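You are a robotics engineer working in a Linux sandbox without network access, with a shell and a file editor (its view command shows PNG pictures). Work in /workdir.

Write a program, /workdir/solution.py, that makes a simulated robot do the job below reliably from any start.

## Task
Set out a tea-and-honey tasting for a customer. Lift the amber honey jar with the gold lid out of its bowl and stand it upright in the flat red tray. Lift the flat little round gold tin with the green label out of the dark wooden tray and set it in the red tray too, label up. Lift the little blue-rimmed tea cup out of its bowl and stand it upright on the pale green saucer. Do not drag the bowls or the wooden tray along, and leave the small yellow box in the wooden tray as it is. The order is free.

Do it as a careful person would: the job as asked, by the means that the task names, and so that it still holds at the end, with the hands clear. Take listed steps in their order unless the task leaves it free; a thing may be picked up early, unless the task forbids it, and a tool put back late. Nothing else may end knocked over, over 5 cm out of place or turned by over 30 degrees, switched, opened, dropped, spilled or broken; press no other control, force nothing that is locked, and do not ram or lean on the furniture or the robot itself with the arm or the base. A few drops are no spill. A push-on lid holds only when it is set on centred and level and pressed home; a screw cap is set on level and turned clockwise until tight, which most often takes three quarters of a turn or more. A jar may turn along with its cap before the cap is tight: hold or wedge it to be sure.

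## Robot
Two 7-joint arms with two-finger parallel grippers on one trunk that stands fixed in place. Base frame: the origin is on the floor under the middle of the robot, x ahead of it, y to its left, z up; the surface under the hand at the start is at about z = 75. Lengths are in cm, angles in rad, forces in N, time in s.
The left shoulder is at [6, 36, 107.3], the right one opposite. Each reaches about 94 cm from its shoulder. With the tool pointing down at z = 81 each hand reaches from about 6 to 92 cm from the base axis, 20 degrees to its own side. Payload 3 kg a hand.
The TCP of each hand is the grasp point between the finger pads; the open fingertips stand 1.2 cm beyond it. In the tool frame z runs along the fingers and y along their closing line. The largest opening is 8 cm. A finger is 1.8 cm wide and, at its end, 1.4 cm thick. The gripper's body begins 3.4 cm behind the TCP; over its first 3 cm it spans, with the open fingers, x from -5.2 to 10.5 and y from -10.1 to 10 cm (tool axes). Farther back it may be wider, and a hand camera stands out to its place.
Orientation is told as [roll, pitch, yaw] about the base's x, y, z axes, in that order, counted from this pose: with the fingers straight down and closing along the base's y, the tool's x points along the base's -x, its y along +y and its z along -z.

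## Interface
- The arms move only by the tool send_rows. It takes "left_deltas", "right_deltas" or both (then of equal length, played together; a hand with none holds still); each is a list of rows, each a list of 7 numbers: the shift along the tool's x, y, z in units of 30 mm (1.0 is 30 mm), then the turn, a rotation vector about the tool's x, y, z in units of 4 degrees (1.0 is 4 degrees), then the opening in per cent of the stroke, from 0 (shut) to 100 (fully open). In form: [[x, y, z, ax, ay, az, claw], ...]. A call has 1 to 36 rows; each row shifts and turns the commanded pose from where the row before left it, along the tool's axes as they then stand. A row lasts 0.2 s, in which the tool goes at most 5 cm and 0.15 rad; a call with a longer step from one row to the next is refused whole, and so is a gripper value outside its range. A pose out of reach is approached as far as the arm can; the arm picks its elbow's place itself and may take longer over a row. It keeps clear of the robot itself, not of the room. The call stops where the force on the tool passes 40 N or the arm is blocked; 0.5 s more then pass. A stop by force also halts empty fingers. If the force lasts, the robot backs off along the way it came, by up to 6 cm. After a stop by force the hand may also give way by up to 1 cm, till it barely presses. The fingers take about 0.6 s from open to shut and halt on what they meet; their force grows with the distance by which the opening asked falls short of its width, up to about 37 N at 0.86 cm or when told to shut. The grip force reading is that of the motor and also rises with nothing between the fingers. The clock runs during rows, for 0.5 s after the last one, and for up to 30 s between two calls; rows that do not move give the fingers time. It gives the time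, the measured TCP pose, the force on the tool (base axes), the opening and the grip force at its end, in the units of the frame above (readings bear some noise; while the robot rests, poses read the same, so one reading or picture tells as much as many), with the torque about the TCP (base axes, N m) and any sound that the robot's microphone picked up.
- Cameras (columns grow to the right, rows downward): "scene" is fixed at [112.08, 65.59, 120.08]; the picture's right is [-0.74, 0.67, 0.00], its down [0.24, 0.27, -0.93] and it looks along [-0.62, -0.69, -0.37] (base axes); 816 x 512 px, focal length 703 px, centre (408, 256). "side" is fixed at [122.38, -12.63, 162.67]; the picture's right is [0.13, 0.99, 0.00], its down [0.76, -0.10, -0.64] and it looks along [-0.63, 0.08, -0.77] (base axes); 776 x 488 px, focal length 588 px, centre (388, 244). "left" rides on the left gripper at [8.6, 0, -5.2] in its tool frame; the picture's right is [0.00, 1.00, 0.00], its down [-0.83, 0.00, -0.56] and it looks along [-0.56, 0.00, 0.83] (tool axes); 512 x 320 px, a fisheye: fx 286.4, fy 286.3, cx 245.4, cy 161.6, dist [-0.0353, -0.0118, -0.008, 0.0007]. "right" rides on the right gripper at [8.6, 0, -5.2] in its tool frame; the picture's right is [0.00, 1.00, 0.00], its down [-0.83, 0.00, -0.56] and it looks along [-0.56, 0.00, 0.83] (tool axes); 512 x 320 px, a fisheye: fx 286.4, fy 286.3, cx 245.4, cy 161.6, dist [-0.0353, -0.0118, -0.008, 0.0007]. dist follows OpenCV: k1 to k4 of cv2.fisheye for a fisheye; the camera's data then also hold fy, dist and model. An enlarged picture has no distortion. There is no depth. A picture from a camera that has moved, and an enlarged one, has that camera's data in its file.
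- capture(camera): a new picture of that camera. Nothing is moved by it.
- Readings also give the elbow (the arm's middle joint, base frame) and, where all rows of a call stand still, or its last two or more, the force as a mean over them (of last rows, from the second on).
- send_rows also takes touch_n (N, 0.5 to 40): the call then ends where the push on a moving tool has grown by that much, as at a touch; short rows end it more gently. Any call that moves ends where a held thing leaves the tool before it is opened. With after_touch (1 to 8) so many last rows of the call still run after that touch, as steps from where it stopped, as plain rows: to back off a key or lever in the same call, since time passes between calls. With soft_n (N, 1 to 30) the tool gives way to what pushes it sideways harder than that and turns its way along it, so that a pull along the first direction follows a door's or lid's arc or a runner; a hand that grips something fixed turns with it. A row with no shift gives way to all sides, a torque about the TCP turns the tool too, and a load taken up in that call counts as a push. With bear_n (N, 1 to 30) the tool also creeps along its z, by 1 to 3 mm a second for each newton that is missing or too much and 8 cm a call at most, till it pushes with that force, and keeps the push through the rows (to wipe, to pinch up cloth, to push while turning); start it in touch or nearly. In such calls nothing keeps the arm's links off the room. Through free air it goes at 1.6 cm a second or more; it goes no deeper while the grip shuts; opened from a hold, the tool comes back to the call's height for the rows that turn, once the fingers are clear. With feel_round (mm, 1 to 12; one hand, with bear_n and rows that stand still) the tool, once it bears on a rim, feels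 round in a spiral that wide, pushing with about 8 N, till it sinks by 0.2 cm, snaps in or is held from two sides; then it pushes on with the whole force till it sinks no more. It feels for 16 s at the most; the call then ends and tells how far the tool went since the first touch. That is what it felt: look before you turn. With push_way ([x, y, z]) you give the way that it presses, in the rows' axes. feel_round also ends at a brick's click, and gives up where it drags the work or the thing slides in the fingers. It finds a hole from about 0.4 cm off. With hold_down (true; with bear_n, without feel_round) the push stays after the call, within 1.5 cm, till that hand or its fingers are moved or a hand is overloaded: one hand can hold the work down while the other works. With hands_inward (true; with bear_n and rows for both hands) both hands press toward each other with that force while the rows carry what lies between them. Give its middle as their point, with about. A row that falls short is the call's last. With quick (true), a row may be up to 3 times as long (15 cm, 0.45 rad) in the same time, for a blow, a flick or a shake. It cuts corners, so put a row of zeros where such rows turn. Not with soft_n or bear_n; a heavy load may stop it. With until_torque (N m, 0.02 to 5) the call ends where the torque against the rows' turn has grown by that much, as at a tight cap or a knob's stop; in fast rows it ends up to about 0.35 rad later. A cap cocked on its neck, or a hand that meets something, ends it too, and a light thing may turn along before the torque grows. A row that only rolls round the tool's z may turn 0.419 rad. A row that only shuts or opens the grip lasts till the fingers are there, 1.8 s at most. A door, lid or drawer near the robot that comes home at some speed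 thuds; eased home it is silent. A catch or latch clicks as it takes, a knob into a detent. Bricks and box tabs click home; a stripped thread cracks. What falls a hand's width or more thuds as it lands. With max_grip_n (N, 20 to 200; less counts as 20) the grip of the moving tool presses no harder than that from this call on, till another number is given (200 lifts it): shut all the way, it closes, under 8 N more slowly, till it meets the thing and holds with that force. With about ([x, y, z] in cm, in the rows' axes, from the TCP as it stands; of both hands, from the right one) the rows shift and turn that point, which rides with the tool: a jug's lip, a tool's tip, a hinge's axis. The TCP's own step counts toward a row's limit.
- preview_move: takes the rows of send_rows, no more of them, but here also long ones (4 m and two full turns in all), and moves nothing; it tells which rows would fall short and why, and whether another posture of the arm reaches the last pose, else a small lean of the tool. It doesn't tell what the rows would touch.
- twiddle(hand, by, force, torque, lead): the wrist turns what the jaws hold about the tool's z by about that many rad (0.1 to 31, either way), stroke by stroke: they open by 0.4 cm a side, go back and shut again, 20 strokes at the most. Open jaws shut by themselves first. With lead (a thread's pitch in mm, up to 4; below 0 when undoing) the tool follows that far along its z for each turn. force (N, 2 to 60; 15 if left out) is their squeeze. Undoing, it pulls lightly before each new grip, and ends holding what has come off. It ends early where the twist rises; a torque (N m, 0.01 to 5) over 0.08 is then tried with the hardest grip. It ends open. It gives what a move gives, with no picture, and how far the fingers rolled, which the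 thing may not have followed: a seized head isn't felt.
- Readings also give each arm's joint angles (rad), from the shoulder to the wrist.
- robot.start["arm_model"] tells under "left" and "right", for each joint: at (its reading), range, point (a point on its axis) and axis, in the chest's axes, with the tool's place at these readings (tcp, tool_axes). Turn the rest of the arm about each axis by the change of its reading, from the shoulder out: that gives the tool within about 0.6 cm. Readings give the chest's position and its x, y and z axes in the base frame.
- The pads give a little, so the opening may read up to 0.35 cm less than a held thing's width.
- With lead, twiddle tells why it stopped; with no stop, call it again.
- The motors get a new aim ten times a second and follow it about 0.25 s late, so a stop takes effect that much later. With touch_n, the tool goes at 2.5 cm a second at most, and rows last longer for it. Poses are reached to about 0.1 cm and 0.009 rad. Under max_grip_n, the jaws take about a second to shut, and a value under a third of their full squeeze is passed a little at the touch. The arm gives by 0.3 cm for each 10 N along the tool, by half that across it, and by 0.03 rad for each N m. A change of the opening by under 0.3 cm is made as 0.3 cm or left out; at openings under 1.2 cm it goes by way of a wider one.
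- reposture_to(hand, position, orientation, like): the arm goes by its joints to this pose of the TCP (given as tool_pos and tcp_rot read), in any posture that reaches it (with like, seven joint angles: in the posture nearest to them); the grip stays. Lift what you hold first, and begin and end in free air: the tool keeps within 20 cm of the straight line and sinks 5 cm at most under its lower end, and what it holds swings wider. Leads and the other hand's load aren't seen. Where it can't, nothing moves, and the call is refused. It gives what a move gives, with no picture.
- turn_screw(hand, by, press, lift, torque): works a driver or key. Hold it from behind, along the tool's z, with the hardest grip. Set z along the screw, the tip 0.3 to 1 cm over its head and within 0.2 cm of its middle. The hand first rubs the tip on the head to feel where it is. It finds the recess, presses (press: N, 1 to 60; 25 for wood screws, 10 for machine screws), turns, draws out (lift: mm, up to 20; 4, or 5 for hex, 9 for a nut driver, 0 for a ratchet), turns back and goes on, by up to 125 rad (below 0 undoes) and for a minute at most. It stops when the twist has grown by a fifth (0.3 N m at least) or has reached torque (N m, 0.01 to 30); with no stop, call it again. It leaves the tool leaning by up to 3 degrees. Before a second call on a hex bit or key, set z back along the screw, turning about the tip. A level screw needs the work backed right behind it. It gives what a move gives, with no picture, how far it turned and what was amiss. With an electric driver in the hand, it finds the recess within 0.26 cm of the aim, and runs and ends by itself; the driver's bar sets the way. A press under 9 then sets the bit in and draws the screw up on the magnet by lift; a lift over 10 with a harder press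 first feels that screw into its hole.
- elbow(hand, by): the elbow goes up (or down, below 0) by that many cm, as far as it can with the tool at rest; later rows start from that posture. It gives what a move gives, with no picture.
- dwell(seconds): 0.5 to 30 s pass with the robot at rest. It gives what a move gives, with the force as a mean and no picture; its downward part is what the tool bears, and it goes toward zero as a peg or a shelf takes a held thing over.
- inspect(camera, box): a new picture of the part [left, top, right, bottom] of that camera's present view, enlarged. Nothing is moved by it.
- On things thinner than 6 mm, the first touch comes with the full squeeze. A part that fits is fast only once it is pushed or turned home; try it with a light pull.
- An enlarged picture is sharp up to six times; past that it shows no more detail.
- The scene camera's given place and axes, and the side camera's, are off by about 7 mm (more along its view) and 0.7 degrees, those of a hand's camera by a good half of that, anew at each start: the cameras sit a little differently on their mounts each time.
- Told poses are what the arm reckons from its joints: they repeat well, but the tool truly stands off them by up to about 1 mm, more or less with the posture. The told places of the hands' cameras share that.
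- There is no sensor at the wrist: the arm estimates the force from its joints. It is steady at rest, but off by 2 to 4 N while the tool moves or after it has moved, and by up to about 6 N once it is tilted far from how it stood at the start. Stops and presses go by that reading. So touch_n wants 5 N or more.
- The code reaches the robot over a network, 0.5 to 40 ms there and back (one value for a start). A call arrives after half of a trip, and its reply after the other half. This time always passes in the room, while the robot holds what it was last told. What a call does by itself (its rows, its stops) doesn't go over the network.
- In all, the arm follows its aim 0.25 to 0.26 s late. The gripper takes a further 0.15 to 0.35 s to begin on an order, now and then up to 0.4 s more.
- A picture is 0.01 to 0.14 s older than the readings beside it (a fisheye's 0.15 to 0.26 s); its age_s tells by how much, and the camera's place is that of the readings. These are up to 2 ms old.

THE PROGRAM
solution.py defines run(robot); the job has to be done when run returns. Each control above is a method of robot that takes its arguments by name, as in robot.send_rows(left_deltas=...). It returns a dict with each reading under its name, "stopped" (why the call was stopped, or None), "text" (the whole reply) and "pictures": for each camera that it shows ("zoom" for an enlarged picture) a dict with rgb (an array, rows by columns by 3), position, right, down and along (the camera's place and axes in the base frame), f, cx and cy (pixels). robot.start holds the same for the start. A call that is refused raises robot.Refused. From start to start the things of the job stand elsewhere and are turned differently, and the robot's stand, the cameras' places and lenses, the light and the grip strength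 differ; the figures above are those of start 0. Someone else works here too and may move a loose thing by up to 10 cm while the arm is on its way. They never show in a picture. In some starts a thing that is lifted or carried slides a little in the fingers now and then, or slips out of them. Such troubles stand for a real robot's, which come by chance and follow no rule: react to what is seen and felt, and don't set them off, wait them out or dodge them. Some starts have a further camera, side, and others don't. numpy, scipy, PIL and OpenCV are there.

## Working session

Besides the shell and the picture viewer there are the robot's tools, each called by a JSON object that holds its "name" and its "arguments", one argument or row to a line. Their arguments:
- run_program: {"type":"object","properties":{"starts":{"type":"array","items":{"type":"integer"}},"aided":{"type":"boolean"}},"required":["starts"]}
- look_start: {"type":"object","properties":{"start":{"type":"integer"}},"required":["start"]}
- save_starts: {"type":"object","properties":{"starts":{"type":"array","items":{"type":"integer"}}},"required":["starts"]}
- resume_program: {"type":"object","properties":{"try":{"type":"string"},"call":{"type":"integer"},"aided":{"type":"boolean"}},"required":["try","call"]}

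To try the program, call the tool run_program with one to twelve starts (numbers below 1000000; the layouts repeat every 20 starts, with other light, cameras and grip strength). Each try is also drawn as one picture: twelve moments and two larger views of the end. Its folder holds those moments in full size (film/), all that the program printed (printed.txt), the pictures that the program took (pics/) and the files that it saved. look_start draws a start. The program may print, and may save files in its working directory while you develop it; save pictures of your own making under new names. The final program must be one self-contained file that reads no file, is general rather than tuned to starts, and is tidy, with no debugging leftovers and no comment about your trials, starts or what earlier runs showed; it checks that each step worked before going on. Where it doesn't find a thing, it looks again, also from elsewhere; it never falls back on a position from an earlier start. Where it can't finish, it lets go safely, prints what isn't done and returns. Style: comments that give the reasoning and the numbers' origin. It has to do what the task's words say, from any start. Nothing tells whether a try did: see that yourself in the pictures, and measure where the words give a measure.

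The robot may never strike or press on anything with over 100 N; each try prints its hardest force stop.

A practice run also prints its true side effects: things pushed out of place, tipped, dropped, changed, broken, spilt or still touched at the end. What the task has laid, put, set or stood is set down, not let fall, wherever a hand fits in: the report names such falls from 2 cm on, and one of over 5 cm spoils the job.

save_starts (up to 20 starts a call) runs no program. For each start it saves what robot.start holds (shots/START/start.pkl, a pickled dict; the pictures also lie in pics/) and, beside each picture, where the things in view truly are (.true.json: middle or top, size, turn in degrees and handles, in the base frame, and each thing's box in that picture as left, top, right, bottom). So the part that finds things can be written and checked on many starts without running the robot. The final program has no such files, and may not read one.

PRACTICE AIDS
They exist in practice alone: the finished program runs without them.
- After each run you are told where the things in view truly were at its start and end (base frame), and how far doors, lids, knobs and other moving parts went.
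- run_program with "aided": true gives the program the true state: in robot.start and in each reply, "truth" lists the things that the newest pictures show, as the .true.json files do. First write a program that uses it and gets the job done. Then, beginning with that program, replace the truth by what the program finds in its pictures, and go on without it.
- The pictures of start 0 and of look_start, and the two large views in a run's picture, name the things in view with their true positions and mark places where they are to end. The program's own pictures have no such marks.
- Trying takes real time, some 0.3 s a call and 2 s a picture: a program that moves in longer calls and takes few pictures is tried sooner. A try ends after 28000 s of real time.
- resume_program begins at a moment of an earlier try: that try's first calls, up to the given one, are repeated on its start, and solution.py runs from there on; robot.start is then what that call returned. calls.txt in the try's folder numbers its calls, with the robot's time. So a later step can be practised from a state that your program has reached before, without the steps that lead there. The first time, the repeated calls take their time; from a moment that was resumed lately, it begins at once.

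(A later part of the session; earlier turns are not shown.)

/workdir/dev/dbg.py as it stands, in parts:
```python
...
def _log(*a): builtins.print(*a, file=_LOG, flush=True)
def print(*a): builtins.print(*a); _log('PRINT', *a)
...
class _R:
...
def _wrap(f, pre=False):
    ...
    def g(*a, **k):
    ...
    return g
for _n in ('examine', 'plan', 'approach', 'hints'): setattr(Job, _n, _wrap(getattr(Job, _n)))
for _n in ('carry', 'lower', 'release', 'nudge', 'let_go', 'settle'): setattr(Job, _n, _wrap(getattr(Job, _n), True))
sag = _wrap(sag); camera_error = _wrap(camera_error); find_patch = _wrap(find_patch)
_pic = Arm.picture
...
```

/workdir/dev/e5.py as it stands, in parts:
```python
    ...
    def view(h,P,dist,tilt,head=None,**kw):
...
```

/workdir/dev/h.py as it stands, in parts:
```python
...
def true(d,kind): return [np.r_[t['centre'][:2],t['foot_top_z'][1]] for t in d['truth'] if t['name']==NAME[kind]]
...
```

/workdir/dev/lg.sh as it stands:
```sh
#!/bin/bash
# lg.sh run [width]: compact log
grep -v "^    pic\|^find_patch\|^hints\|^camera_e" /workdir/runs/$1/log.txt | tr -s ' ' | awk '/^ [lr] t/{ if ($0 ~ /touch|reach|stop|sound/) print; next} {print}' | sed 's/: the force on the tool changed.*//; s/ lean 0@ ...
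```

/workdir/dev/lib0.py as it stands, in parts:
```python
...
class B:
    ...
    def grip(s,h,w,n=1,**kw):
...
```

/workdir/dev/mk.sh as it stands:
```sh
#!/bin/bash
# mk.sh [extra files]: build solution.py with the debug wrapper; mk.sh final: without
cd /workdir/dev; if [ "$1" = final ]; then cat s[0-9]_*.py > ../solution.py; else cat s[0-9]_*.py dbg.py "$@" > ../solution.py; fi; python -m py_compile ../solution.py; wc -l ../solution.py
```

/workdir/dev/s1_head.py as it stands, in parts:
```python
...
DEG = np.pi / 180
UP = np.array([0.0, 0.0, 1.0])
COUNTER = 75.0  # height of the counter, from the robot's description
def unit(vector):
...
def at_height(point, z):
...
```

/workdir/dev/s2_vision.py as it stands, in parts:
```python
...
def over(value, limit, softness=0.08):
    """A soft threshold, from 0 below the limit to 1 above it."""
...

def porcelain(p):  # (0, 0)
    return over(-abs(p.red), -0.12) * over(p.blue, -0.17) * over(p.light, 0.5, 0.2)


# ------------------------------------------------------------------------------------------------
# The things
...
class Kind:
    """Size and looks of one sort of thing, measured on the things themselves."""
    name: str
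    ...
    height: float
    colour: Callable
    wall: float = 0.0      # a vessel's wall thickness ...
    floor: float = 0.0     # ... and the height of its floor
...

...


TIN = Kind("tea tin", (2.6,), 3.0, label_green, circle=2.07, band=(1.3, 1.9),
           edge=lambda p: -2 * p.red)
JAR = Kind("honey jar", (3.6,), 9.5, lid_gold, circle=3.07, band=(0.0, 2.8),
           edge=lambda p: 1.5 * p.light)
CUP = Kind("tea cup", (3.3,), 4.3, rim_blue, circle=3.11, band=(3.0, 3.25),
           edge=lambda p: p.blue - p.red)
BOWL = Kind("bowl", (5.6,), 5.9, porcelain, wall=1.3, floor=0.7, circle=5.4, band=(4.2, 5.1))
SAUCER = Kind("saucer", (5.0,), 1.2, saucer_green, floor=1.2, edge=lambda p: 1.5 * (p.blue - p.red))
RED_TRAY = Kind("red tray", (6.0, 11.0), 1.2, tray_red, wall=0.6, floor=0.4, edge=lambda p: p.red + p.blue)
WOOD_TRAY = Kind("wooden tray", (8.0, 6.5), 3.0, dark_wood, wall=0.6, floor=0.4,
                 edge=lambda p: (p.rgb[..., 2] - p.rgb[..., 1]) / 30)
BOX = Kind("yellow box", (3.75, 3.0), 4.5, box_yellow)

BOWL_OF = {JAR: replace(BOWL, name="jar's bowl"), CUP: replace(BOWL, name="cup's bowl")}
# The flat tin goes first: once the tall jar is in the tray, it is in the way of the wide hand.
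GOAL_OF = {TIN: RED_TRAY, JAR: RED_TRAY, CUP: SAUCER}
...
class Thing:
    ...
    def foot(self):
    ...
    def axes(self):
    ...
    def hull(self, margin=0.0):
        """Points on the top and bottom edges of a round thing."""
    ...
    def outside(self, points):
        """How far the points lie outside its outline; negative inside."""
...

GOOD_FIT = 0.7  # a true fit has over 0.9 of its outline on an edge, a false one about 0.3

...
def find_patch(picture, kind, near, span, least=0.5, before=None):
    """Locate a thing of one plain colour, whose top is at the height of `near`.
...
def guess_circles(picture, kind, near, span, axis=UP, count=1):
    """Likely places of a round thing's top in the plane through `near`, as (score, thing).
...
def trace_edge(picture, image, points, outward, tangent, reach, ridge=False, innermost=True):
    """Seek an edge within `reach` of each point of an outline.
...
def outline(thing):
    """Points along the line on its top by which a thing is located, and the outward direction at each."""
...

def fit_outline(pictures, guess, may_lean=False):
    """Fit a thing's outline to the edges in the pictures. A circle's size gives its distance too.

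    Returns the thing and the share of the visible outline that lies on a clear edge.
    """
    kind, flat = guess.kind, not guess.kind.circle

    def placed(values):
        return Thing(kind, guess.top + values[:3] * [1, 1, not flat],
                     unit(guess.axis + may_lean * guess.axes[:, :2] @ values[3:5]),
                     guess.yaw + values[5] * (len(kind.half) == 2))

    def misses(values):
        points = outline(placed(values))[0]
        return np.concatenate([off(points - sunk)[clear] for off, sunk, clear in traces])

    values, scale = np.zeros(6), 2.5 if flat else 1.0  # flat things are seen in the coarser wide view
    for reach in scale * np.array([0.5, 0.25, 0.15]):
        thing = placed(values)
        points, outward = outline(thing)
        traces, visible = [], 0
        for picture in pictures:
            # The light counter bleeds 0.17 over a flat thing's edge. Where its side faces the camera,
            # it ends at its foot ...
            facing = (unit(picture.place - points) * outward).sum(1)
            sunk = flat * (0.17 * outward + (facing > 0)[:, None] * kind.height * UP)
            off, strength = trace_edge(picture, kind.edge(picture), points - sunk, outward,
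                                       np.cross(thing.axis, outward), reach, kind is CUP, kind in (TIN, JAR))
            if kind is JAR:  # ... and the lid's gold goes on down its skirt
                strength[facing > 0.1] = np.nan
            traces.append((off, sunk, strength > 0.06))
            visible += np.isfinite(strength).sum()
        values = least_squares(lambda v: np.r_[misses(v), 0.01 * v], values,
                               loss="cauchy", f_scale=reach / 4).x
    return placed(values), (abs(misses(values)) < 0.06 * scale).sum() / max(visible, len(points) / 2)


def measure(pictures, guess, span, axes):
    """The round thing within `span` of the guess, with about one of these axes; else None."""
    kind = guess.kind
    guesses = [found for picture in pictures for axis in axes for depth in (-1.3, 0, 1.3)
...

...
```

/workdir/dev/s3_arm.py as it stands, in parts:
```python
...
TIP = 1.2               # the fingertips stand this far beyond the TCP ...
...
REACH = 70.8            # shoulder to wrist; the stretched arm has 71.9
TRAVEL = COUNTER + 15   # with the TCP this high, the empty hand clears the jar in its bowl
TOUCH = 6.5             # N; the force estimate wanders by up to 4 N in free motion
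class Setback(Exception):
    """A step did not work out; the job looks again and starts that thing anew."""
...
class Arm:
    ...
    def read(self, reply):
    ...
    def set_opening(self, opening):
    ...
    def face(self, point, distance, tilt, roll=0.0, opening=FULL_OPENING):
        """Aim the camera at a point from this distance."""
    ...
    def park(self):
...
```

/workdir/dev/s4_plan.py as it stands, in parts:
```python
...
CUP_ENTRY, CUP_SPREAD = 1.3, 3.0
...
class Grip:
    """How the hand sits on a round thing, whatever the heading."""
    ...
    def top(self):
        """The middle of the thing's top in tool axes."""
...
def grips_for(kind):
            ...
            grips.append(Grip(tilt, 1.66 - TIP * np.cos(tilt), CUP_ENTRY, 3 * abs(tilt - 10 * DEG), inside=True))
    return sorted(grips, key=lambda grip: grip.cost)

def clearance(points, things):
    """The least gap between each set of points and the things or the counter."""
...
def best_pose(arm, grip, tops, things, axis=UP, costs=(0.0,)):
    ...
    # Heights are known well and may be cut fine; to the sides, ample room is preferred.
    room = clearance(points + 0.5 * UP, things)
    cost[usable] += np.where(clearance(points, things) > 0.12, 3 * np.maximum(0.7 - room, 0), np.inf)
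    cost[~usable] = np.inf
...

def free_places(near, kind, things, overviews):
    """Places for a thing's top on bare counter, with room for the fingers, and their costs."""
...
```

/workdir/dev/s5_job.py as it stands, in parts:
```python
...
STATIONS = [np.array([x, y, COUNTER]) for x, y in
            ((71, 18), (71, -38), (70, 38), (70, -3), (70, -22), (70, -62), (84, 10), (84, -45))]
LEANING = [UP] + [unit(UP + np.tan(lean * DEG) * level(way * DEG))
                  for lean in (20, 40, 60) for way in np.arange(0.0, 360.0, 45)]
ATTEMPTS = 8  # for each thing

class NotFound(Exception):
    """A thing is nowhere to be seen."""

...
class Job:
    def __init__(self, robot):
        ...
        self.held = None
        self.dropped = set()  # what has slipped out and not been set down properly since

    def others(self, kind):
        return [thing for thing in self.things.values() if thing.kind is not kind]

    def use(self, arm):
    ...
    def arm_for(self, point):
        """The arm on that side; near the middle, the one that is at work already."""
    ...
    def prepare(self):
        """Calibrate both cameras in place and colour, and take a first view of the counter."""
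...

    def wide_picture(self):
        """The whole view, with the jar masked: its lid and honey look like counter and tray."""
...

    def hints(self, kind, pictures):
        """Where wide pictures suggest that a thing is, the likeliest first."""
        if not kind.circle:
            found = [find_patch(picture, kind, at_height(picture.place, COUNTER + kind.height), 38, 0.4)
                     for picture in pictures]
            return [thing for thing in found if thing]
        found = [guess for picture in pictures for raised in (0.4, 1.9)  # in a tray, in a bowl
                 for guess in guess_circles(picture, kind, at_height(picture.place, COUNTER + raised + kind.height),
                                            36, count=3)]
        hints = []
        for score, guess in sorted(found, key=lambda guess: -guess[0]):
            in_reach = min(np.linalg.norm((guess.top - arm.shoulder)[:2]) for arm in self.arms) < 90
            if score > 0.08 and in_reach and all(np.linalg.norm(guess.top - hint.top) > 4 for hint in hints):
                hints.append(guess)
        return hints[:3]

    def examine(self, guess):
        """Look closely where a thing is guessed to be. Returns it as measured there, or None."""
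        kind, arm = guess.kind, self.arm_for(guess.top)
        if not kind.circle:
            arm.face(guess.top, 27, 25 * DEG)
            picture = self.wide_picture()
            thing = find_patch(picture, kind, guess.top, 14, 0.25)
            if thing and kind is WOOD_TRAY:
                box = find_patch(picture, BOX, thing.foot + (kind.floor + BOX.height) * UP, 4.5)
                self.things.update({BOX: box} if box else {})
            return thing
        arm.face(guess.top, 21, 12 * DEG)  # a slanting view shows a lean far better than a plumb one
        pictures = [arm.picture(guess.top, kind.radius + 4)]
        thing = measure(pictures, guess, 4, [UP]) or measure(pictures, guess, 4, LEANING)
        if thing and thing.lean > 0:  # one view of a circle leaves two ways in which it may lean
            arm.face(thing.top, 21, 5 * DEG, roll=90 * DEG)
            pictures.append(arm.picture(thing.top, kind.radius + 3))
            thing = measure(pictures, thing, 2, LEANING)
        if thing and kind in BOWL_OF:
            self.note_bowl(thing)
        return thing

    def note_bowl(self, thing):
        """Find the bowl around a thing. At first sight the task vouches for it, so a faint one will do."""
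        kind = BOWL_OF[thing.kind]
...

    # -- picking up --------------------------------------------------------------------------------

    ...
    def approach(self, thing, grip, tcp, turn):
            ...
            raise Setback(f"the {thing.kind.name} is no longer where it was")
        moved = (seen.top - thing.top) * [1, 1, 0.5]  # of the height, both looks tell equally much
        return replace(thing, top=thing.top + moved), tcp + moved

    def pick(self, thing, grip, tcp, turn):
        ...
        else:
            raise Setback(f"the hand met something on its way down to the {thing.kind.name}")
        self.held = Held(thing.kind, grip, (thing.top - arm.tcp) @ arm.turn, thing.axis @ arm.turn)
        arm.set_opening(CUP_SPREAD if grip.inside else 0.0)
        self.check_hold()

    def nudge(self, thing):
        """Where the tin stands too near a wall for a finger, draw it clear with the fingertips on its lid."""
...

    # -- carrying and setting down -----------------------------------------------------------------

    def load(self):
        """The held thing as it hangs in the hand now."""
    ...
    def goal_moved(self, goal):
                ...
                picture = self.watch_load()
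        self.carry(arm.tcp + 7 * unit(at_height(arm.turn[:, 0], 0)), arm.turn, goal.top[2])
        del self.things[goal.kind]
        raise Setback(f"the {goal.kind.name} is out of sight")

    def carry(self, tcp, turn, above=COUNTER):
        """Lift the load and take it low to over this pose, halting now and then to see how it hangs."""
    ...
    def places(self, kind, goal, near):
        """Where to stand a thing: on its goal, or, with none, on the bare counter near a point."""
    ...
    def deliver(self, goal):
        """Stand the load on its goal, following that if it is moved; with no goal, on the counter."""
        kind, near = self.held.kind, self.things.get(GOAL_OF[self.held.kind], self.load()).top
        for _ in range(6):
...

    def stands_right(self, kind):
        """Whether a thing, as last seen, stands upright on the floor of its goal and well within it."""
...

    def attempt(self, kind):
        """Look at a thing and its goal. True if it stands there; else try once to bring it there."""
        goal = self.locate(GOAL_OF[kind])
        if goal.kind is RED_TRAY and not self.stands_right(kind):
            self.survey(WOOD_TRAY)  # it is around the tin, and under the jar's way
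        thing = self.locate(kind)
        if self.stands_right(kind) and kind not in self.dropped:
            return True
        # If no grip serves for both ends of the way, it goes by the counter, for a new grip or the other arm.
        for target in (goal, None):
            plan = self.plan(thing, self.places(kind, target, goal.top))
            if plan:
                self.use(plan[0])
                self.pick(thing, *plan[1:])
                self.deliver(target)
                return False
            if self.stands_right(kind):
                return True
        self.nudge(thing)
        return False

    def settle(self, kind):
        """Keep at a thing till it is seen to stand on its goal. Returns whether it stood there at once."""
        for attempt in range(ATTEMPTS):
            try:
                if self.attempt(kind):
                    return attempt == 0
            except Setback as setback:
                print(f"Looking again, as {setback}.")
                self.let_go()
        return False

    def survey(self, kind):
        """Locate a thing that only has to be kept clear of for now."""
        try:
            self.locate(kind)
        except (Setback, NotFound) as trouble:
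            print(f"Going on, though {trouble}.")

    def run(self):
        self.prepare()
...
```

```bash
cd /workdir/dev && python - <<'E'
s=open('s2_vision.py').read()
a=s.index('def fit_outline'); b=s.index('def measure')
s=s[:a]+'''def fit_outline(pictures, guess, may_lean=False):
    """Fit a thing's outline to the edges in the pictures.

    A circle's apparent size gives its distance. A flat thing's height is known, and its size may
    vary instead, as the light counter bleeds over its edge in a blurred view.
    Returns the thing and the share of the visible outline that lies on a clear edge.
    """
    kind, flat = guess.kind, not guess.kind.circle

    def placed(values):
        thing = Thing(kind, guess.top + values[:3] * [1, 1, not flat],
                      unit(guess.axis + may_lean * guess.axes[:, :2] @ values[3:5]),
                      guess.yaw + values[5] * (len(kind.half) == 2))
        points, outward = outline(thing)
        return thing, points + flat * values[2] * outward, outward

    def misses(values):
        points = placed(values)[1]
        return np.concatenate([off(points - sunk)[clear] for off, sunk, clear in traces])

    values, scale = np.zeros(6), 2.5 if flat else 1.0  # flat things are seen in the coarser wide view
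    for reach in scale * np.array([0.5, 0.25, 0.15]):
        thing, points, outward = placed(values)
        traces, visible = [], 0
        for picture in pictures:
            # Where its side faces the camera, a flat thing ends at its foot ...
            facing = (unit(picture.place - points) * outward).sum(1)
            sunk = flat * (facing > 0)[:, None] * kind.height * UP
            off, strength = trace_edge(picture, kind.edge(picture), points - sunk, outward,
                                       np.cross(thing.axis, outward), reach, kind is CUP, kind in (TIN, JAR))
            if kind is JAR:  # ... and the lid's gold goes on down its skirt
                strength[facing > 0.1] = np.nan
            traces.append((off, sunk, strength > 0.06))
            visible += np.isfinite(strength).sum()
        values = least_squares(lambda v: np.r_[misses(v), 0.01 * v, 0.2 * flat * v[2]], values,
                               loss="cauchy", f_scale=reach / 4).x
    return placed(values)[0], (abs(misses(values)) < 0.06 * scale).sum() / max(visible, len(points) / 2)


'''+s[b:]
open('s2_vision.py','w').write(s)
E
python t6.py; cat t3.py | head -30
```

```text
wooden tray survey_left fisheye 0.06>0.11,-0.05 y-0 s0.90 | 0.38>0.46,0.21 y0 s0.83 | 0.22>0.41,-0.17 y-0 s0.83 | 0.41>0.13,0.19 y0 s0.80 | 0.48>-0.07,0.42 y0 s0.65 | 0.52>0.37,0.47 y0 s0.90 | 0.38>-0.12,0.26 y-0 s0.92 | 0.38>-0.20,0.36 y-0 s0.85
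wooden tray tinc fisheye 0.09>0.06,-0.11 y-0 s0.98 | 0.48>0.25,0.27 y0 s0.88 | 0.11>0.27,-0.20 y-0 s0.88 | 0.32>0.12,0.17 y0 s0.88 | 0.32>0.11,0.18 y0 s1.00 | 0.48>0.30,0.38 y0 s0.90 | 0.38>-0.07,0.16 y-0 s0.98 | 0.20>0.13,0.08 y0 s0.87
wooden tray end_left fisheye 0.94>0.20,-0.50 y-1 s0.72 | 9.60>-0.05,11.68 y64 s0.16 | 1.55>0.24,-0.77 y-0 s0.74 | none | 9.64>-0.17,10.24 y-74 s0.22 | none | none | none
red tray survey_left fisheye 0.11>0.02,0.01 y-0 s0.82 | 0.45>0.50,0.56 y-0 s0.80 | 0.33>0.43,0.01 y-0 s0.73 | 0.28>0.23,0.26 y0 s0.77 | 0.28>0.27,0.31 y0 s0.73 | 0.70>0.57,0.60 y0 s0.75 | 0.38>-0.06,0.36 y-0 s0.73 | 0.22>0.15,0.09 y-0 s0.75
red tray end_left fisheye 0.37>0.06,-0.18 y-0 s1.00 | 0.49>0.46,0.23 y0 s0.91 | 0.49>0.12,-0.23 y0 s0.93 | 0.20>0.25,0.12 y0 s1.00 | 0.22>0.22,0.18 y0 s0.93 | 0.45>0.41,0.24 y0 s0.95 | 0.09>0.01,0.23 y-0 s1.00 | 0.22>0.16,0.09 y0 s1.00
saucer survey_right fisheye 0.48>0.03,0.34 y0 s0.95 | 0.48>0.02,0.24 y0 s0.96 | 0.63>0.01,0.31 y0 s0.88 | 0.20>-0.20,0.08 y0 s1.00 | 0.11>0.00,-0.09 y0 s0.77 | 0.22>0.12,-0.37 y0 s0.92 | 0.22>-0.05,-0.24 y0 s0.84 | 0.22>0.06,0.00 y0 s0.73
saucer end_right fisheye 0.33>-0.02,0.28 y0 s1.00 | 0.22>0.15,0.08 y0 s1.00 | 0.22>0.11,0.15 y0 s1.00 | 0.11>-0.10,-0.01 y0 s1.00 | 0.11>0.03,-0.02 y0 s1.00 | 0.22>0.16,-0.08 y0 s1.00 | 0.22>0.19,-0.14 y0 s1.00 | 0.11>0.10,0.07 y0 s1.00
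011_start3 12 [78.88 22.82 78.  ] [79.21 22.33 78.  ] 0.2195526521836674 0.7
011_start3 17 [78.36 22.42 78.  ] [79.15 22.48 78.  ] 0.11939171591588031 0.8333333333333334
011_start3 31 [77.48 22.42 78.  ] [79.13 22.46 78.  ] 0.13502664598971587 0.8333333333333334
011_start3 3 [79.12 22.86 78.  ] [78.93 22.68 78.  ] 0.4930475402889654 0.7333333333333333
011_start8 3 [74.24 12.42 78.  ] [74.15 12.36 78.  ] -0.024053301947533464 0.7166666666666667
011_start8 3 [51.  10.8 78. ] [51.04  9.9  78.  ] 44.0864855532117 0.5882352941176471
011_start8 6 [ 52.32 -26.68  78.  ] [ 51.24 -26.27  78.  ] -0.7754366846348935 0.5
011_start8 12 [40.28  5.88 78.  ] [43.53  5.04 78.  ] 3.7742072220129526 0.06
from h import *
np.set_printoptions(precision=2,suppress=True,linewidth=200)
runs=sorted(glob.glob('/workdir/runs/00[79]_*')); res={}
for r in runs:
    for tag,k,held in(('survey_left',RED_TRAY,0),('survey_left',WOOD_TRAY,0),('survey_left',BOX,0),('tinc',WOOD_TRAY,0),('tinc',BOX,0),('tinc',RED_TRAY,0),('tinheld',RED_TRAY,TIN),('jarheld',RED_TRAY,JAR),('jarheld2',RED_TRAY,JAR),('end_left',RED_TRAY,0),('survey_right',SAUCER,0),('cupheld2',SAUCER,CUP),('cupheld4',SAUCER,CUP),('end_right',SAUCER,0)):
        try: p=pic(r,tag,held); t=true(p.d,k)[0]
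        except (FileNotFoundError,IndexError): continue
        t0=time.process_time()
        if 'survey' in tag and k is not BOX: f=find_patch(p,k,np.r_[76,p.place[1],t[2]],32,.4)
        else: f=find_patch(p,k,t+[1,1,0],4 if k is BOX else 12,.15,Thing(k,t+[.5,.5,0]))
        if f is None: print('none',r,tag,k.name); continue
        res.setdefault((k.name,tag,'far' if '009' in r else 'near'),[]).append([*(f.top-t)[:2],f.yaw/DEG,time.process_time()-t0])
for k,v in sorted(res.items()):
    v=np.array(v); print(k,len(v),'mean',v.mean(0),'max',abs(v[:,:3]).max(0))
res={}
for r in runs:
    for tag in('survey_left','survey_right','tinc','jarc','cupc','end_left','end_right'):
        try: p=pic(r,tag)
        except FileNotFoundError: continue
        for k,z in((TIN,78.3),(JAR,86.4),(JAR,84.8),(CUP,80),(BOWL,80.9)):
            T=true(p.d,k)
            for s,g in guess_circles(p,k,np.r_[76,p.place[1],z],32,count=3):
                e=min([np.linalg.norm((g.top-t)[:2]) for t in T]+[9]); res.setdefault((k.name,z,tag if e<1.5 else 'FALSE'),[]).append(s)
for k,v in sorted(res.items()): print(k,len(v),np.percentile(v,[0,50,100]))
```

```bash
cd /workdir && python - <<'E'
import json,glob
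seen={}
for f in glob.glob('shots/0/pics/*.true.json'):
    d=json.load(open(f))
    for t in (d if isinstance(d,list) else d.get('things',d)):
        seen[t['name']+str(t['centre'])]=t
for t in sorted(seen.values(),key=lambda t:t['centre'][0]):
    if t['centre'][0]<112: print(t['name'],t['centre'],t['size'],t['foot_top_z'],t['yaw'])
E
```

```text
Traceback (most recent call last):
  File "<stdin>", line 6, in <module>
KeyError: 'centre'
```

```bash
cd /workdir && python - <<'E'
import json,glob
seen={}
for f in glob.glob('shots/0/pics/*.true.json'):
    d=json.load(open(f))
    for t in (d if isinstance(d,list) else d.get('things',d)):
        if 'centre' in t: seen[t['name']+str(t['centre'])]=t
        else: print(t)
for t in sorted(seen.values(),key=lambda t:t['centre'][0]):
    if t['centre'][0]<112: print(t['name'],t['centre'],t['size'],t['foot_top_z'],t['yaw'])
E
```

```text
{'name': 'void card tray bed', 'top': [74.0, -5.0, 75.4], 'size': [20.8, 10.8], 'yaw': -90.0}
{'name': 'void card tray bed', 'top': [74.0, -5.0, 75.4], 'size': [20.8, 10.8], 'yaw': -90.0}
{'name': 'void card tray bed', 'top': [74.0, -5.0, 75.4], 'size': [20.8, 10.8], 'yaw': -90.0}
{'name': 'void card tray bed', 'top': [74.0, -5.0, 75.4], 'size': [20.8, 10.8], 'yaw': -90.0}
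saucer [65.1, -46.7, 75.6] [10.0, 10.0, 1.2] [75.0, 76.2] 57.0
sample tea tin [70.0, 17.3, 76.9] [5.2, 5.2, 3.0] [75.4, 78.4] -90.0
tea cup [71.0, -25.7, 77.8] [6.6, 6.6, 4.3] [75.7, 80.0] -90.0
tea bowl [71.0, -25.7, 77.9] [11.2, 11.2, 5.9] [75.0, 80.9] -90.0
honey jar [74.0, 34.3, 81.6] [7.2, 7.2, 9.5] [76.9, 86.4] -90.0
tea bowl [74.0, 34.3, 77.9] [11.2, 11.2, 5.9] [75.0, 80.9] -90.0
tin tray [74.0, 17.3, 76.5] [13.0, 16.0, 3.0] [75.0, 78.0] -90.0
void card tray [74.0, -5.0, 75.6] [22.0, 12.0, 1.2] [75.0, 76.2] -90.0
tea sample box [77.3, 17.3, 77.6] [6.0, 7.5, 4.5] [75.4, 79.9] -90.0
tea box sleeve [92.0, 35.0, 75.1] [9.0, 7.0, 0.1] [75.0, 75.1] -92.0Traceback (most recent call last):
  File "<stdin>", line 9, in <module>
KeyError: 'size'
```

```bash
cd /workdir && python - <<'E'
import json,glob
seen={}
for f in glob.glob('shots/0/pics/*.true.json'):
    d=json.load(open(f))
    for t in (d if isinstance(d,list) else d.get('things',d)):
        if 'centre' in t: seen[t['name']+str(t['centre'])]=t
for t in sorted(seen.values(),key=lambda t:t['centre'][0]):
    if 80<t['centre'][0]<112: print(t['name'],t['centre'],t.get('size'),t.get('foot_top_z'),t.get('yaw'))
E
```

```text
tea box sleeve [92.0, 35.0, 75.1] [9.0, 7.0, 0.1] [75.0, 75.1] -92.0
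open gift box front flap [96.2, 12.0, 91.2] None None None
```

```bash
cd /workdir/dev && python - <<'E'
import cv2,numpy as np
a=cv2.imread('../start0/pics/000_scene.png'); b=cv2.imread('../shots/0/pics/000_side.png') if __import__('os').path.exists('../shots/0/pics/000_side.png') else None
import glob; print(glob.glob('../shots/0/pics/*.png'))
a=cv2.imread([f for f in glob.glob('../shots/0/pics/*.png') if 'scene' in f][0]); b=cv2.imread([f for f in glob.glob('../shots/0/pics/*.png') if 'side' in f][0])
cv2.imwrite('v1.png',np.hstack([a[:488],b]))
E
```

```text
['../shots/0/pics/000_scene.png', '../shots/0/pics/000_left.png', '../shots/0/pics/000_right.png', '../shots/0/pics/000_side.png']
```

View /workdir/dev/v1.png

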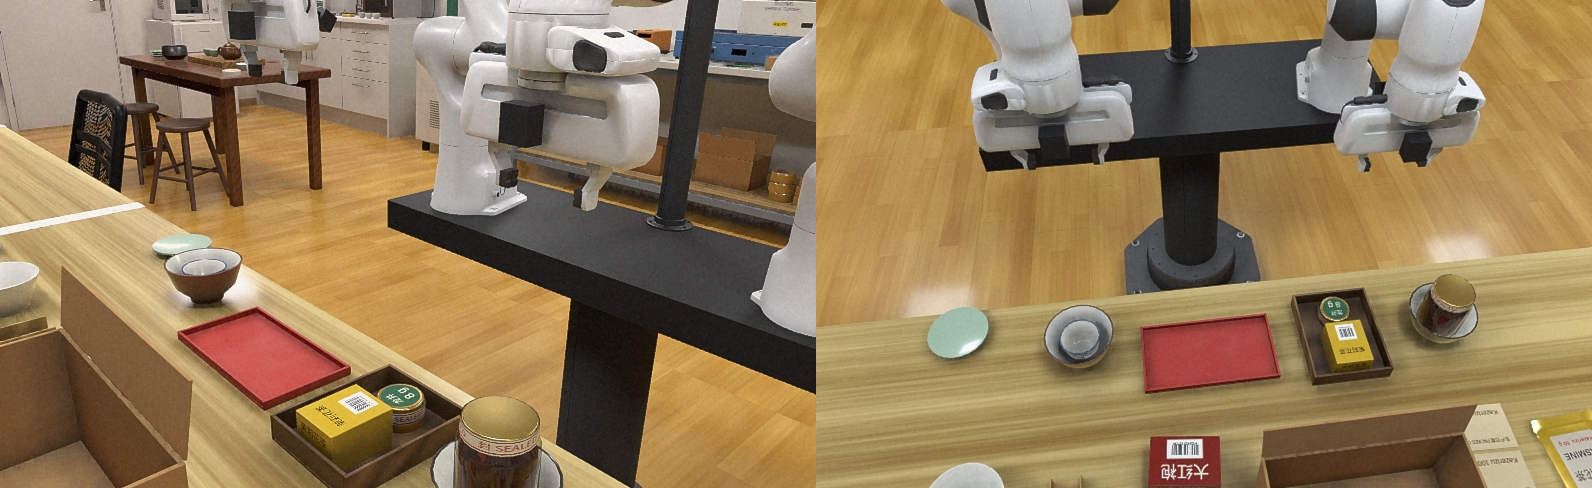

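```bash
cd /workdir/dev && python - <<'E'
def sub(f,*pairs):
    s=open(f).read()
    for a,b in zip(pairs[::2],pairs[1::2]):
        assert s.count(a)==1,(f,a,s.count(a)); s=s.replace(a,b)
    open(f,'w').write(s)
def cut(f,a,b,new):
    s=open(f).read(); i=s.index(a); j=s.index(b,i); open(f,'w').write(s[:i]+new+s[j:])
open('ed.py','w').write('''def sub(f,*pairs):
    s=open(f).read()
    for a,b in zip(pairs[::2],pairs[1::2]):
        assert s.count(a)==1,(f,a,s.count(a)); s=s.replace(a,b)
    open(f,'w').write(s)
def cut(f,a,b,new):
    s=open(f).read(); i=s.index(a); j=s.index(b,i) if b else len(s); open(f,'w').write(s[:i]+new+s[j:])
''')
sub('s2_vision.py','''def porcelain(p):  # (0, 0)
    return over(-abs(p.red), -0.12) * over(p.blue, -0.17) * over(p.light, 0.5, 0.2)


''','',
'''BOWL = Kind("bowl", (5.6,), 5.9, porcelain, wall=1.3, floor=0.7, circle=5.4, band=(4.2, 5.1))''','''BOWL = Kind("bowl", (5.6,), 5.9, wall=1.3, floor=0.7)''',
'''    colour: Callable
''','''    colour: Callable = None
''',
'''BOX = Kind("yellow box", (3.75, 3.0), 4.5, box_yellow)
''','''BOX = Kind("yellow box", (3.75, 3.0), 4.5, box_yellow)
SNAG = Kind("something that a fingertip met", (0.3,), 1.0)
''')
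sub('s3_arm.py','''TRAVEL = COUNTER + 15   # with the TCP this high, the empty hand clears the jar in its bowl''','''TRAVEL = COUNTER + 21   # with the TCP this high, the empty hand clears even the open gift box (19)''')
sub('s4_plan.py','''    return sorted(grips, key''','''    if kind is TIN:  # in a corner of its tray, only the 0.4 that stand above the rim can be pinched
        grips += [Grip(0.0, 0.33 - TIP, opening, 11 - opening) for opening in (7.0, 6.0)]
    return sorted(grips, key''',
'''    room = clearance(points + 0.5 * UP, things)
    cost[usable] += np.where(clearance(points, things) > 0.12, 3 * np.maximum(0.7 - room, 0), np.inf)''',
'''    room = clearance(points + 0.6 * UP, things)
    cost[usable] += np.where(clearance(points + 0.1 * UP, things) > 0.15, 3 * np.maximum(0.7 - room, 0), np.inf)''')
f='s5_job.py'
sub(f,'''class NotFound(Exception):
    """A thing is nowhere to be seen."""''','''class Stuck(Exception):
    """Looking again and trying again will not help with this thing."""''',
'''        self.dropped = set()  # what has slipped out and not been set down properly since

    def others(self, kind):
        return [thing for thing in self.things.values() if thing.kind is not kind]
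''','''        self.snags = []      # where the fingers met something on their way to the present thing
        self.lifted = set()  # what has been in the hand ...
        self.dropped = set()  # ... has slipped out of it and not been set down properly since ...
        self.done = set()    # ... and was seen on its goal at the last look

    def others(self, kind):
        return [thing for thing in self.things.values() if thing.kind is not kind] + self.snags
''')
cut(f,'    def wide_picture','    # -- picking up','''    def hints(self, kind, pictures):
        """Where within reach wide pictures suggest that a thing is, the likeliest first."""
        if kind.circle:
            found = [guess for picture in pictures for raised in (0.4, 1.9)  # in a tray, in a bowl
                     for guess in guess_circles(
                         picture, kind, at_height(picture.place, COUNTER + raised + kind.height), 36, count=3)]
            found = [guess for score, guess in sorted(found, key=lambda guess: -guess[0]) if score > 0.08]
        elif kind is WOOD_TRAY:  # shadows and the robot's foot are as dark, but the tin stands in it
            found = [Thing(kind, at_height(self.things[TIN].top, COUNTER + kind.height))] if TIN in self.things else []
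        else:
            found = [find_patch(picture, kind, at_height(picture.place, COUNTER + kind.height), 38, 0.4)
                     for picture in pictures]
        hints = []
        for guess in filter(None, found):
            in_reach = min(np.linalg.norm((guess.top - arm.shoulder)[:2]) for arm in self.arms) < 92
            if in_reach and all(np.linalg.norm(guess.top - hint.top) > 4 for hint in hints):
                hints.append(guess)
        return hints[:3]

    def examine_flat(self, guess, roll):
        """Look down on a tray or saucer within 11 of the guess. Returns it as measured, or None."""
        kind, arm = guess.kind, self.arm_for(guess.top)
        arm.face(guess.top, 28, (5 if roll else 22) * DEG, roll)
        picture = arm.picture(hiders=[thing.hull(0.3) for thing in self.things.values() if thing.kind is JAR])
        thing = find_patch(picture, kind, guess.top, 11, 0.2)
        thing, share = fit_outline([picture], thing) if thing else (None, 0)
        if share < GOOD_FIT:
            return None
        if kind is WOOD_TRAY:
            box = find_patch(picture, BOX, thing.foot + (kind.floor + BOX.height) * UP, 4.5)
            if not box:
                return None
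            self.things[BOX] = box
        return thing

    def examine_round(self, guess, roll):
        """Look closely at a tin, jar or cup within 4 of the guess. Returns it as measured, or None."""
        kind, arm = guess.kind, self.arm_for(guess.top)
        arm.face(guess.top, 26, (0 if roll else 12) * DEG, roll)  # a slanting view shows a lean best
        pictures = [arm.picture(guess.top, kind.radius + 4)]
        thing = measure(pictures, guess, 4, [UP]) or measure(pictures, guess, 4, LEANING)
        if thing and thing.lean > 0:  # one view of a circle leaves two ways in which it may lean
            arm.face(thing.top, 26, 0.0, abs(roll - 90 * DEG))
            pictures.append(arm.picture(thing.top, kind.radius + 3))
            thing = measure(pictures, thing, 2, LEANING)
        if not thing:
            return None
        # A bowl's sloping sides keep a thing in its middle, and off the counter.
        bowl = BOWL_OF.get(kind)
        if bowl and (bowl not in self.things or (kind not in self.lifted and thing.foot[2] > COUNTER + 0.3)):
            self.things[bowl] = Thing(bowl, at_height(thing.foot, COUNTER + bowl.height))
        # What it stands on tells its height better than the picture does.
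        floor = COUNTER + max([other.kind.floor for other in self.others(kind) if other.outside(thing.foot) < 0] + [0])
        if thing.lean == 0 and abs(thing.foot[2] - floor) < 0.4:
            thing.top[2] = floor + kind.height
        return thing

    def guesses(self, kind):
        """Where, and with what roll, to look for a thing: at its last place, around it, then everywhere."""
        last = self.things.get(kind)
        first = [last] if last else self.hints(kind, self.overviews)
        yield from ((guess, 0.0) for guess in first[:1])
        for roll in np.array([0, 90, 180, 270] if first else []) * DEG:
            self.arm_for(first[0].top).face(first[0].top, 28, 5 * DEG, roll)
            near = [guess for guess in self.hints(kind, [self.arm.picture()])
                    if 3 < np.linalg.norm(guess.top - first[0].top) < 16]
            yield from ((guess, roll) for guess in near + first[:bool(roll)])
        for station in STATIONS:
            self.arm_for(station).face(station, 34, 22 * DEG)
            yield from ((guess, 0.0) for guess in self.hints(kind, [self.arm.picture()]))

    def locate(self, kind):
        for guess, roll in self.guesses(kind):
            thing = (self.examine_round if kind.circle else self.examine_flat)(guess, roll)
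            if thing:
                if np.linalg.norm(thing.top - self.things.get(kind, thing).top) > 0.7:
                    self.snags = []  # it may have been this thing that the fingers met
                self.things[kind] = thing
                return thing
        raise Stuck(f"the {kind.name} was not found")

''')
sub(f,'''        else:
            raise Setback(f"the hand met something''','''        else:
            self.snags += [Thing(SNAG, arm.tcp + turn @ [0, side * (grip.opening / 2 + 1.2), TIP])
                           for side in (-1, 1) if not grip.inside]
            raise Setback(f"the hand met something''',
'''        arm.set_opening(CUP_SPREAD if grip.inside else 0.0)
''','''        self.snags = []
        self.lifted.add(thing.kind)
        arm.set_opening(CUP_SPREAD if grip.inside else 0.0)
''',
'''        moved = (seen.top - thing.top) * [1, 1, 0.5]  # of the height, both looks tell equally much
''','''        moved = at_height(seen.top - thing.top, 0)
''',
'''        self.carry(arm.tcp + 7 * unit(at_height(arm.turn[:, 0], 0)), arm.turn, goal.top[2])
        del self.things[goal.kind]
''','',
'''near = self.held.kind, self.things.get(GOAL_OF[self.held.kind], self.load()).top''','''near = self.held.kind, self.things[GOAL_OF[self.held.kind]].top''')
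cut(f,'    def nudge','    # -- carrying','')
cut(f,'    def stands_right',None,'''    def attempt(self, kind):
        """Look at a thing and its goal. True if it stands there; else try once to bring it there."""
        self.done.discard(kind)
        goal = self.locate(GOAL_OF[kind])
        thing = self.locate(kind)
        in_place = stands_on(thing, goal)
        if not in_place or kind in self.dropped:
            if goal.kind is RED_TRAY:
                self.locate(WOOD_TRAY)  # it is around the tin, and under the jar's way
            # If no grip serves both ends of the way, it goes by the counter, for a new grip or the other arm.
            for target in [goal] if in_place else [goal, None]:
                plan = self.plan(thing, self.places(kind, target, goal.top))
                if plan:
                    self.use(plan[0])
                    self.pick(thing, *plan[1:])
                    self.deliver(target)
                    return False
        if not in_place:
            raise Stuck(f"no grip fits the {kind.name}")
        self.done.add(kind)
        return True

    def settle(self, kind):
        """Keep at a thing till it is seen to stand on its goal. Returns whether it stood there at once."""
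        self.snags = []
        for attempt in range(ATTEMPTS):
            try:
                if self.attempt(kind):
                    return attempt == 0
            except Setback as setback:
                print(f"Looking again, as {setback}.")
                self.let_go()
            except Stuck as reason:
                print(f"Leaving the {kind.name} for now, as {reason}.")
                break
        return False

    def run(self):
        self.prepare()
        for kind in (CUP, JAR):  # the hand has to keep clear of them and their bowls from the first
            try:
                self.locate(kind)
            except (Setback, Stuck) as trouble:
                print(f"Going on, though {trouble}.")
        # The job ends with a round in which all is seen in place without being touched.
        for _ in range(3):
            if all([self.settle(kind) for kind in GOAL_OF]):
                break
        self.arm.park()


def run(robot):
    job = Job(robot)
    try:
        job.run()
    except (Setback, robot.Refused) as trouble:
        print(f"Giving up: {trouble}")
        job.let_go()
    for kind, goal in GOAL_OF.items():
        if kind not in job.done:
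            print(f"Not done: the {kind.name} does not stand on the {goal.name}.")
''')
sub('s4_plan.py','''def free_places(''','''def stands_on(thing, goal):
    """Whether a thing stands upright on the floor of its goal and well within it."""
    within = -goal.outside(thing.foot) - goal.kind.wall - thing.kind.radius
    return thing.lean < 7 * DEG and within > -0.4 and abs(thing.foot[2] - COUNTER - goal.kind.floor) < 0.7


def free_places(''')
sub('dbg.py',"('examine', 'plan'","('examine_flat', 'examine_round', 'plan'","'nudge', ","", "sag = _wrap(sag);","sag = _wrap(sag); _fo = fit_outline\ndef fit_outline(p, g, **k):\n    o = _fo(p, g, **k)\n    if not g.kind.circle: _log('share %.2f' % o[1])\n    return o\n_x = 0;")
sub('lg.sh','s/^examine <[^>]*>/examine/','s/^examine_[a-z]* <[^>]*>/examine/')
sub('s2_vision.py','GOOD_FIT = 0.7  # a true fit has over 0.9 of its outline on an edge, a false one about 0.3','GOOD_FIT = 0.65  # a true fit has about 0.9 of its outline on an edge, a false one under 0.5')
E
./mk.sh
```

```text
1198 ../solution.pyTraceback (most recent call last):
  File "<stdin>", line 153, in <module>
  File "<stdin>", line 7, in cut
TypeError: index() argument 1 must be str, not None
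```

{"name": "run_program", "arguments": {
  "starts": [8,12],
  "aided": true
}}

```text
start 8: the program crashed; ended at 0 s after 0 calls; force stops 0; side effects: none; picture: runs/012_start8/film.png
truly, at the start (base frame, cm): honey jar middle [74.0, 29.4, 81.6], turned -90.0 degrees; void card tray bed top [74.0, -10.0, 75.4], turned -90.0 degrees; sample tea tin middle [70.0, 12.3, 76.9], turned -90.0 degrees; tea cup middle [71.0, -30.6, 77.8], turned -90.0 degrees; saucer middle [73.5, -52.7, 75.6], turned 99.0 degrees; tea sample box middle [77.3, 12.3, 77.6], turned -90.0 degrees; tea bowl middle [71.0, -30.6, 77.9], turned -90.0 degrees; tin tray middle [74.0, 12.3, 76.5], turned -90.0 degrees; tea bowl middle [74.0, 29.4, 77.9], turned -90.0 degrees; open gift box front flap middle [96.2, 7.0, 91.2], turned to 100.0 degrees (shut 0.0, open 170.0); void card tray middle [74.0, -10.0, 75.6], turned -90.0 degrees; tea box sleeve middle [92.0, 30.0, 75.1], turned -92.0 degrees; tea carton middle [93.0, -16.0, 77.5], turned -97.0 degrees
truly, at the end (base frame, cm): honey jar middle [74.0, 29.4, 81.6], turned -90.0 degrees; void card tray bed top [74.0, -10.0, 75.4], turned -90.0 degrees; sample tea tin middle [70.0, 12.3, 76.9], turned -90.0 degrees; tea cup middle [71.0, -30.6, 77.8], turned -90.0 degrees; saucer middle [73.5, -52.7, 75.6], turned 99.0 degrees; tea sample box middle [77.3, 12.3, 77.6], turned -90.0 degrees; tea bowl middle [71.0, -30.6, 77.9], turned -90.0 degrees; tin tray middle [74.0, 12.3, 76.5], turned -90.0 degrees; tea bowl middle [74.0, 29.4, 77.9], turned -90.0 degrees; open gift box front flap middle [96.2, 7.0, 91.2], turned to 100.0 degrees (shut 0.0, open 170.0); void card tray middle [74.0, -10.0, 75.6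], turned -90.0 degrees; tea box sleeve middle [92.0, 30.0, 75.1], turned -92.0 degrees; tea carton middle [93.0, -16.0, 77.5], turned -97.0 degrees
truly, parts that move: open gift box front flap turns from 0 (shut) to 170 (open) degrees: 100 at the start, 100 to 100 on the way, 100 at the end
Traceback (most recent call last):
  File "solution.py", line 1187, in <module>
    for _n in ('examine', 'plan', 'approach', 'hints'): setattr(Job, _n, _wrap(getattr(Job, _n)))
                                                                               ~~~~~~~^^^^^^^^^
AttributeError: type object 'Job' has no attribute 'examine'

start 12: the program crashed; ended at 0 s after 0 calls; force stops 0; side effects: none; picture: runs/012_start12/film.png
truly, at the start (base frame, cm): honey jar middle [74.0, 34.4, 81.6], turned -90.0 degrees; void card tray bed top [74.0, -5.0, 75.4], turned -90.0 degrees; sample tea tin middle [70.0, 17.3, 76.9], turned -90.0 degrees; tea cup middle [71.0, -25.6, 77.8], turned -90.0 degrees; saucer middle [71.4, -60.3, 75.6], turned -74.0 degrees; tea sample box middle [77.3, 17.3, 77.6], turned -90.0 degrees; tea bowl middle [71.0, -25.6, 77.9], turned -90.0 degrees; tin tray middle [74.0, 17.3, 76.5], turned -90.0 degrees; tea bowl middle [74.0, 34.4, 77.9], turned -90.0 degrees; void card tray middle [74.0, -5.0, 75.6], turned -90.0 degrees
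truly, at the end (base frame, cm): honey jar middle [74.0, 34.4, 81.6], turned -90.0 degrees; void card tray bed top [74.0, -5.0, 75.4], turned -90.0 degrees; sample tea tin middle [70.0, 17.3, 76.9], turned -90.0 degrees; tea cup middle [71.0, -25.6, 77.8], turned -90.0 degrees; saucer middle [71.4, -60.3, 75.6], turned -74.0 degrees; tea sample box middle [77.3, 17.3, 77.6], turned -90.0 degrees; tea bowl middle [71.0, -25.6, 77.9], turned -90.0 degrees; tin tray middle [74.0, 17.3, 76.5], turned -90.0 degrees; tea bowl middle [74.0, 34.4, 77.9], turned -90.0 degrees; void card tray middle [74.0, -5.0, 75.6], turned -90.0 degrees
Traceback (most recent call last):
  File "solution.py", line 1187, in <module>
    for _n in ('examine', 'plan', 'approach', 'hints'): setattr(Job, _n, _wrap(getattr(Job, _n)))
                                                                               ~~~~~~~^^^^^^^^^
AttributeError: type object 'Job' has no attribute 'examine'
```

```bash
cd /workdir/dev && python - <<'E'
from ed import *
f='s5_job.py'
cut(f,'    def stands_right',None,'''    def attempt(self, kind):
        """Look at a thing and its goal. True if it stands there; else try once to bring it there."""
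        self.done.discard(kind)
        goal = self.locate(GOAL_OF[kind])
        thing = self.locate(kind)
        in_place = stands_on(thing, goal)
        if not in_place or kind in self.dropped:
            if goal.kind is RED_TRAY:
                self.locate(WOOD_TRAY)  # it is around the tin, and under the jar's way
            # If no grip serves both ends of the way, it goes by the counter, for a new grip or the other arm.
            for target in [goal] if in_place else [goal, None]:
                plan = self.plan(thing, self.places(kind, target, goal.top))
                if plan:
                    self.use(plan[0])
                    self.pick(thing, *plan[1:])
                    self.deliver(target)
                    return False
        if not in_place:
            raise Stuck(f"no grip fits the {kind.name}")
        self.done.add(kind)
        return True

    def settle(self, kind):
        """Keep at a thing till it is seen to stand on its goal. Returns whether it stood there at once."""
        self.snags = []
        for attempt in range(ATTEMPTS):
            try:
                if self.attempt(kind):
                    return attempt == 0
            except Setback as setback:
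                print(f"Looking again, as {setback}.")
                self.let_go()
            except Stuck as reason:
                print(f"Leaving the {kind.name} for now, as {reason}.")
                break
        return False

    def run(self):
        self.prepare()
        for kind in (CUP, JAR):  # the hand has to keep clear of them and their bowls from the first
            try:
                self.locate(kind)
            except (Setback, Stuck) as trouble:
                print(f"Going on, though {trouble}.")
        # The job ends with a round in which all is seen in place without being touched.
        for _ in range(3):
            if all([self.settle(kind) for kind in GOAL_OF]):
                break
        self.arm.park()


def run(robot):
    job = Job(robot)
    try:
        job.run()
    except (Setback, robot.Refused) as trouble:
        print(f"Giving up: {trouble}")
        job.let_go()
    for kind, goal in GOAL_OF.items():
        if kind not in job.done:
            print(f"Not done: the {kind.name} does not stand on the {goal.name}.")
''')
sub('s4_plan.py','''def free_places(''','''def stands_on(thing, goal):
    """Whether a thing stands upright on the floor of its goal and well within it."""
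    within = -goal.outside(thing.foot) - goal.kind.wall - thing.kind.radius
    return thing.lean < 7 * DEG and within > -0.4 and abs(thing.foot[2] - COUNTER - goal.kind.floor) < 0.7


def free_places(''')
sub('dbg.py',"('examine', 'plan'","('examine_flat', 'examine_round', 'plan'","'nudge', ","", "sag = _wrap(sag);","sag = _wrap(sag); _fo = fit_outline\ndef fit_outline(p, g, **k):\n    o = _fo(p, g, **k)\n    if not g.kind.circle: _log('share %.2f' % o[1])\n    return o\n_x = 0;")
sub('lg.sh','s/^examine <[^>]*>/examine/','s/^examine_[a-z]* <[^>]*>/examine/')
sub('s2_vision.py','GOOD_FIT = 0.7  # a true fit has over 0.9 of its outline on an edge, a false one about 0.3','GOOD_FIT = 0.65  # a true fit has about 0.9 of its outline on an edge, a false one under 0.5')
E
./mk.sh; cd /tmp && python -c "import runpy; runpy.run_path('/workdir/solution.py')"; python -m pyflakes /workdir/solution.py 2>&1 | head
```

```text
1196 ../solution.py
python3.13: No module named pyflakes
```

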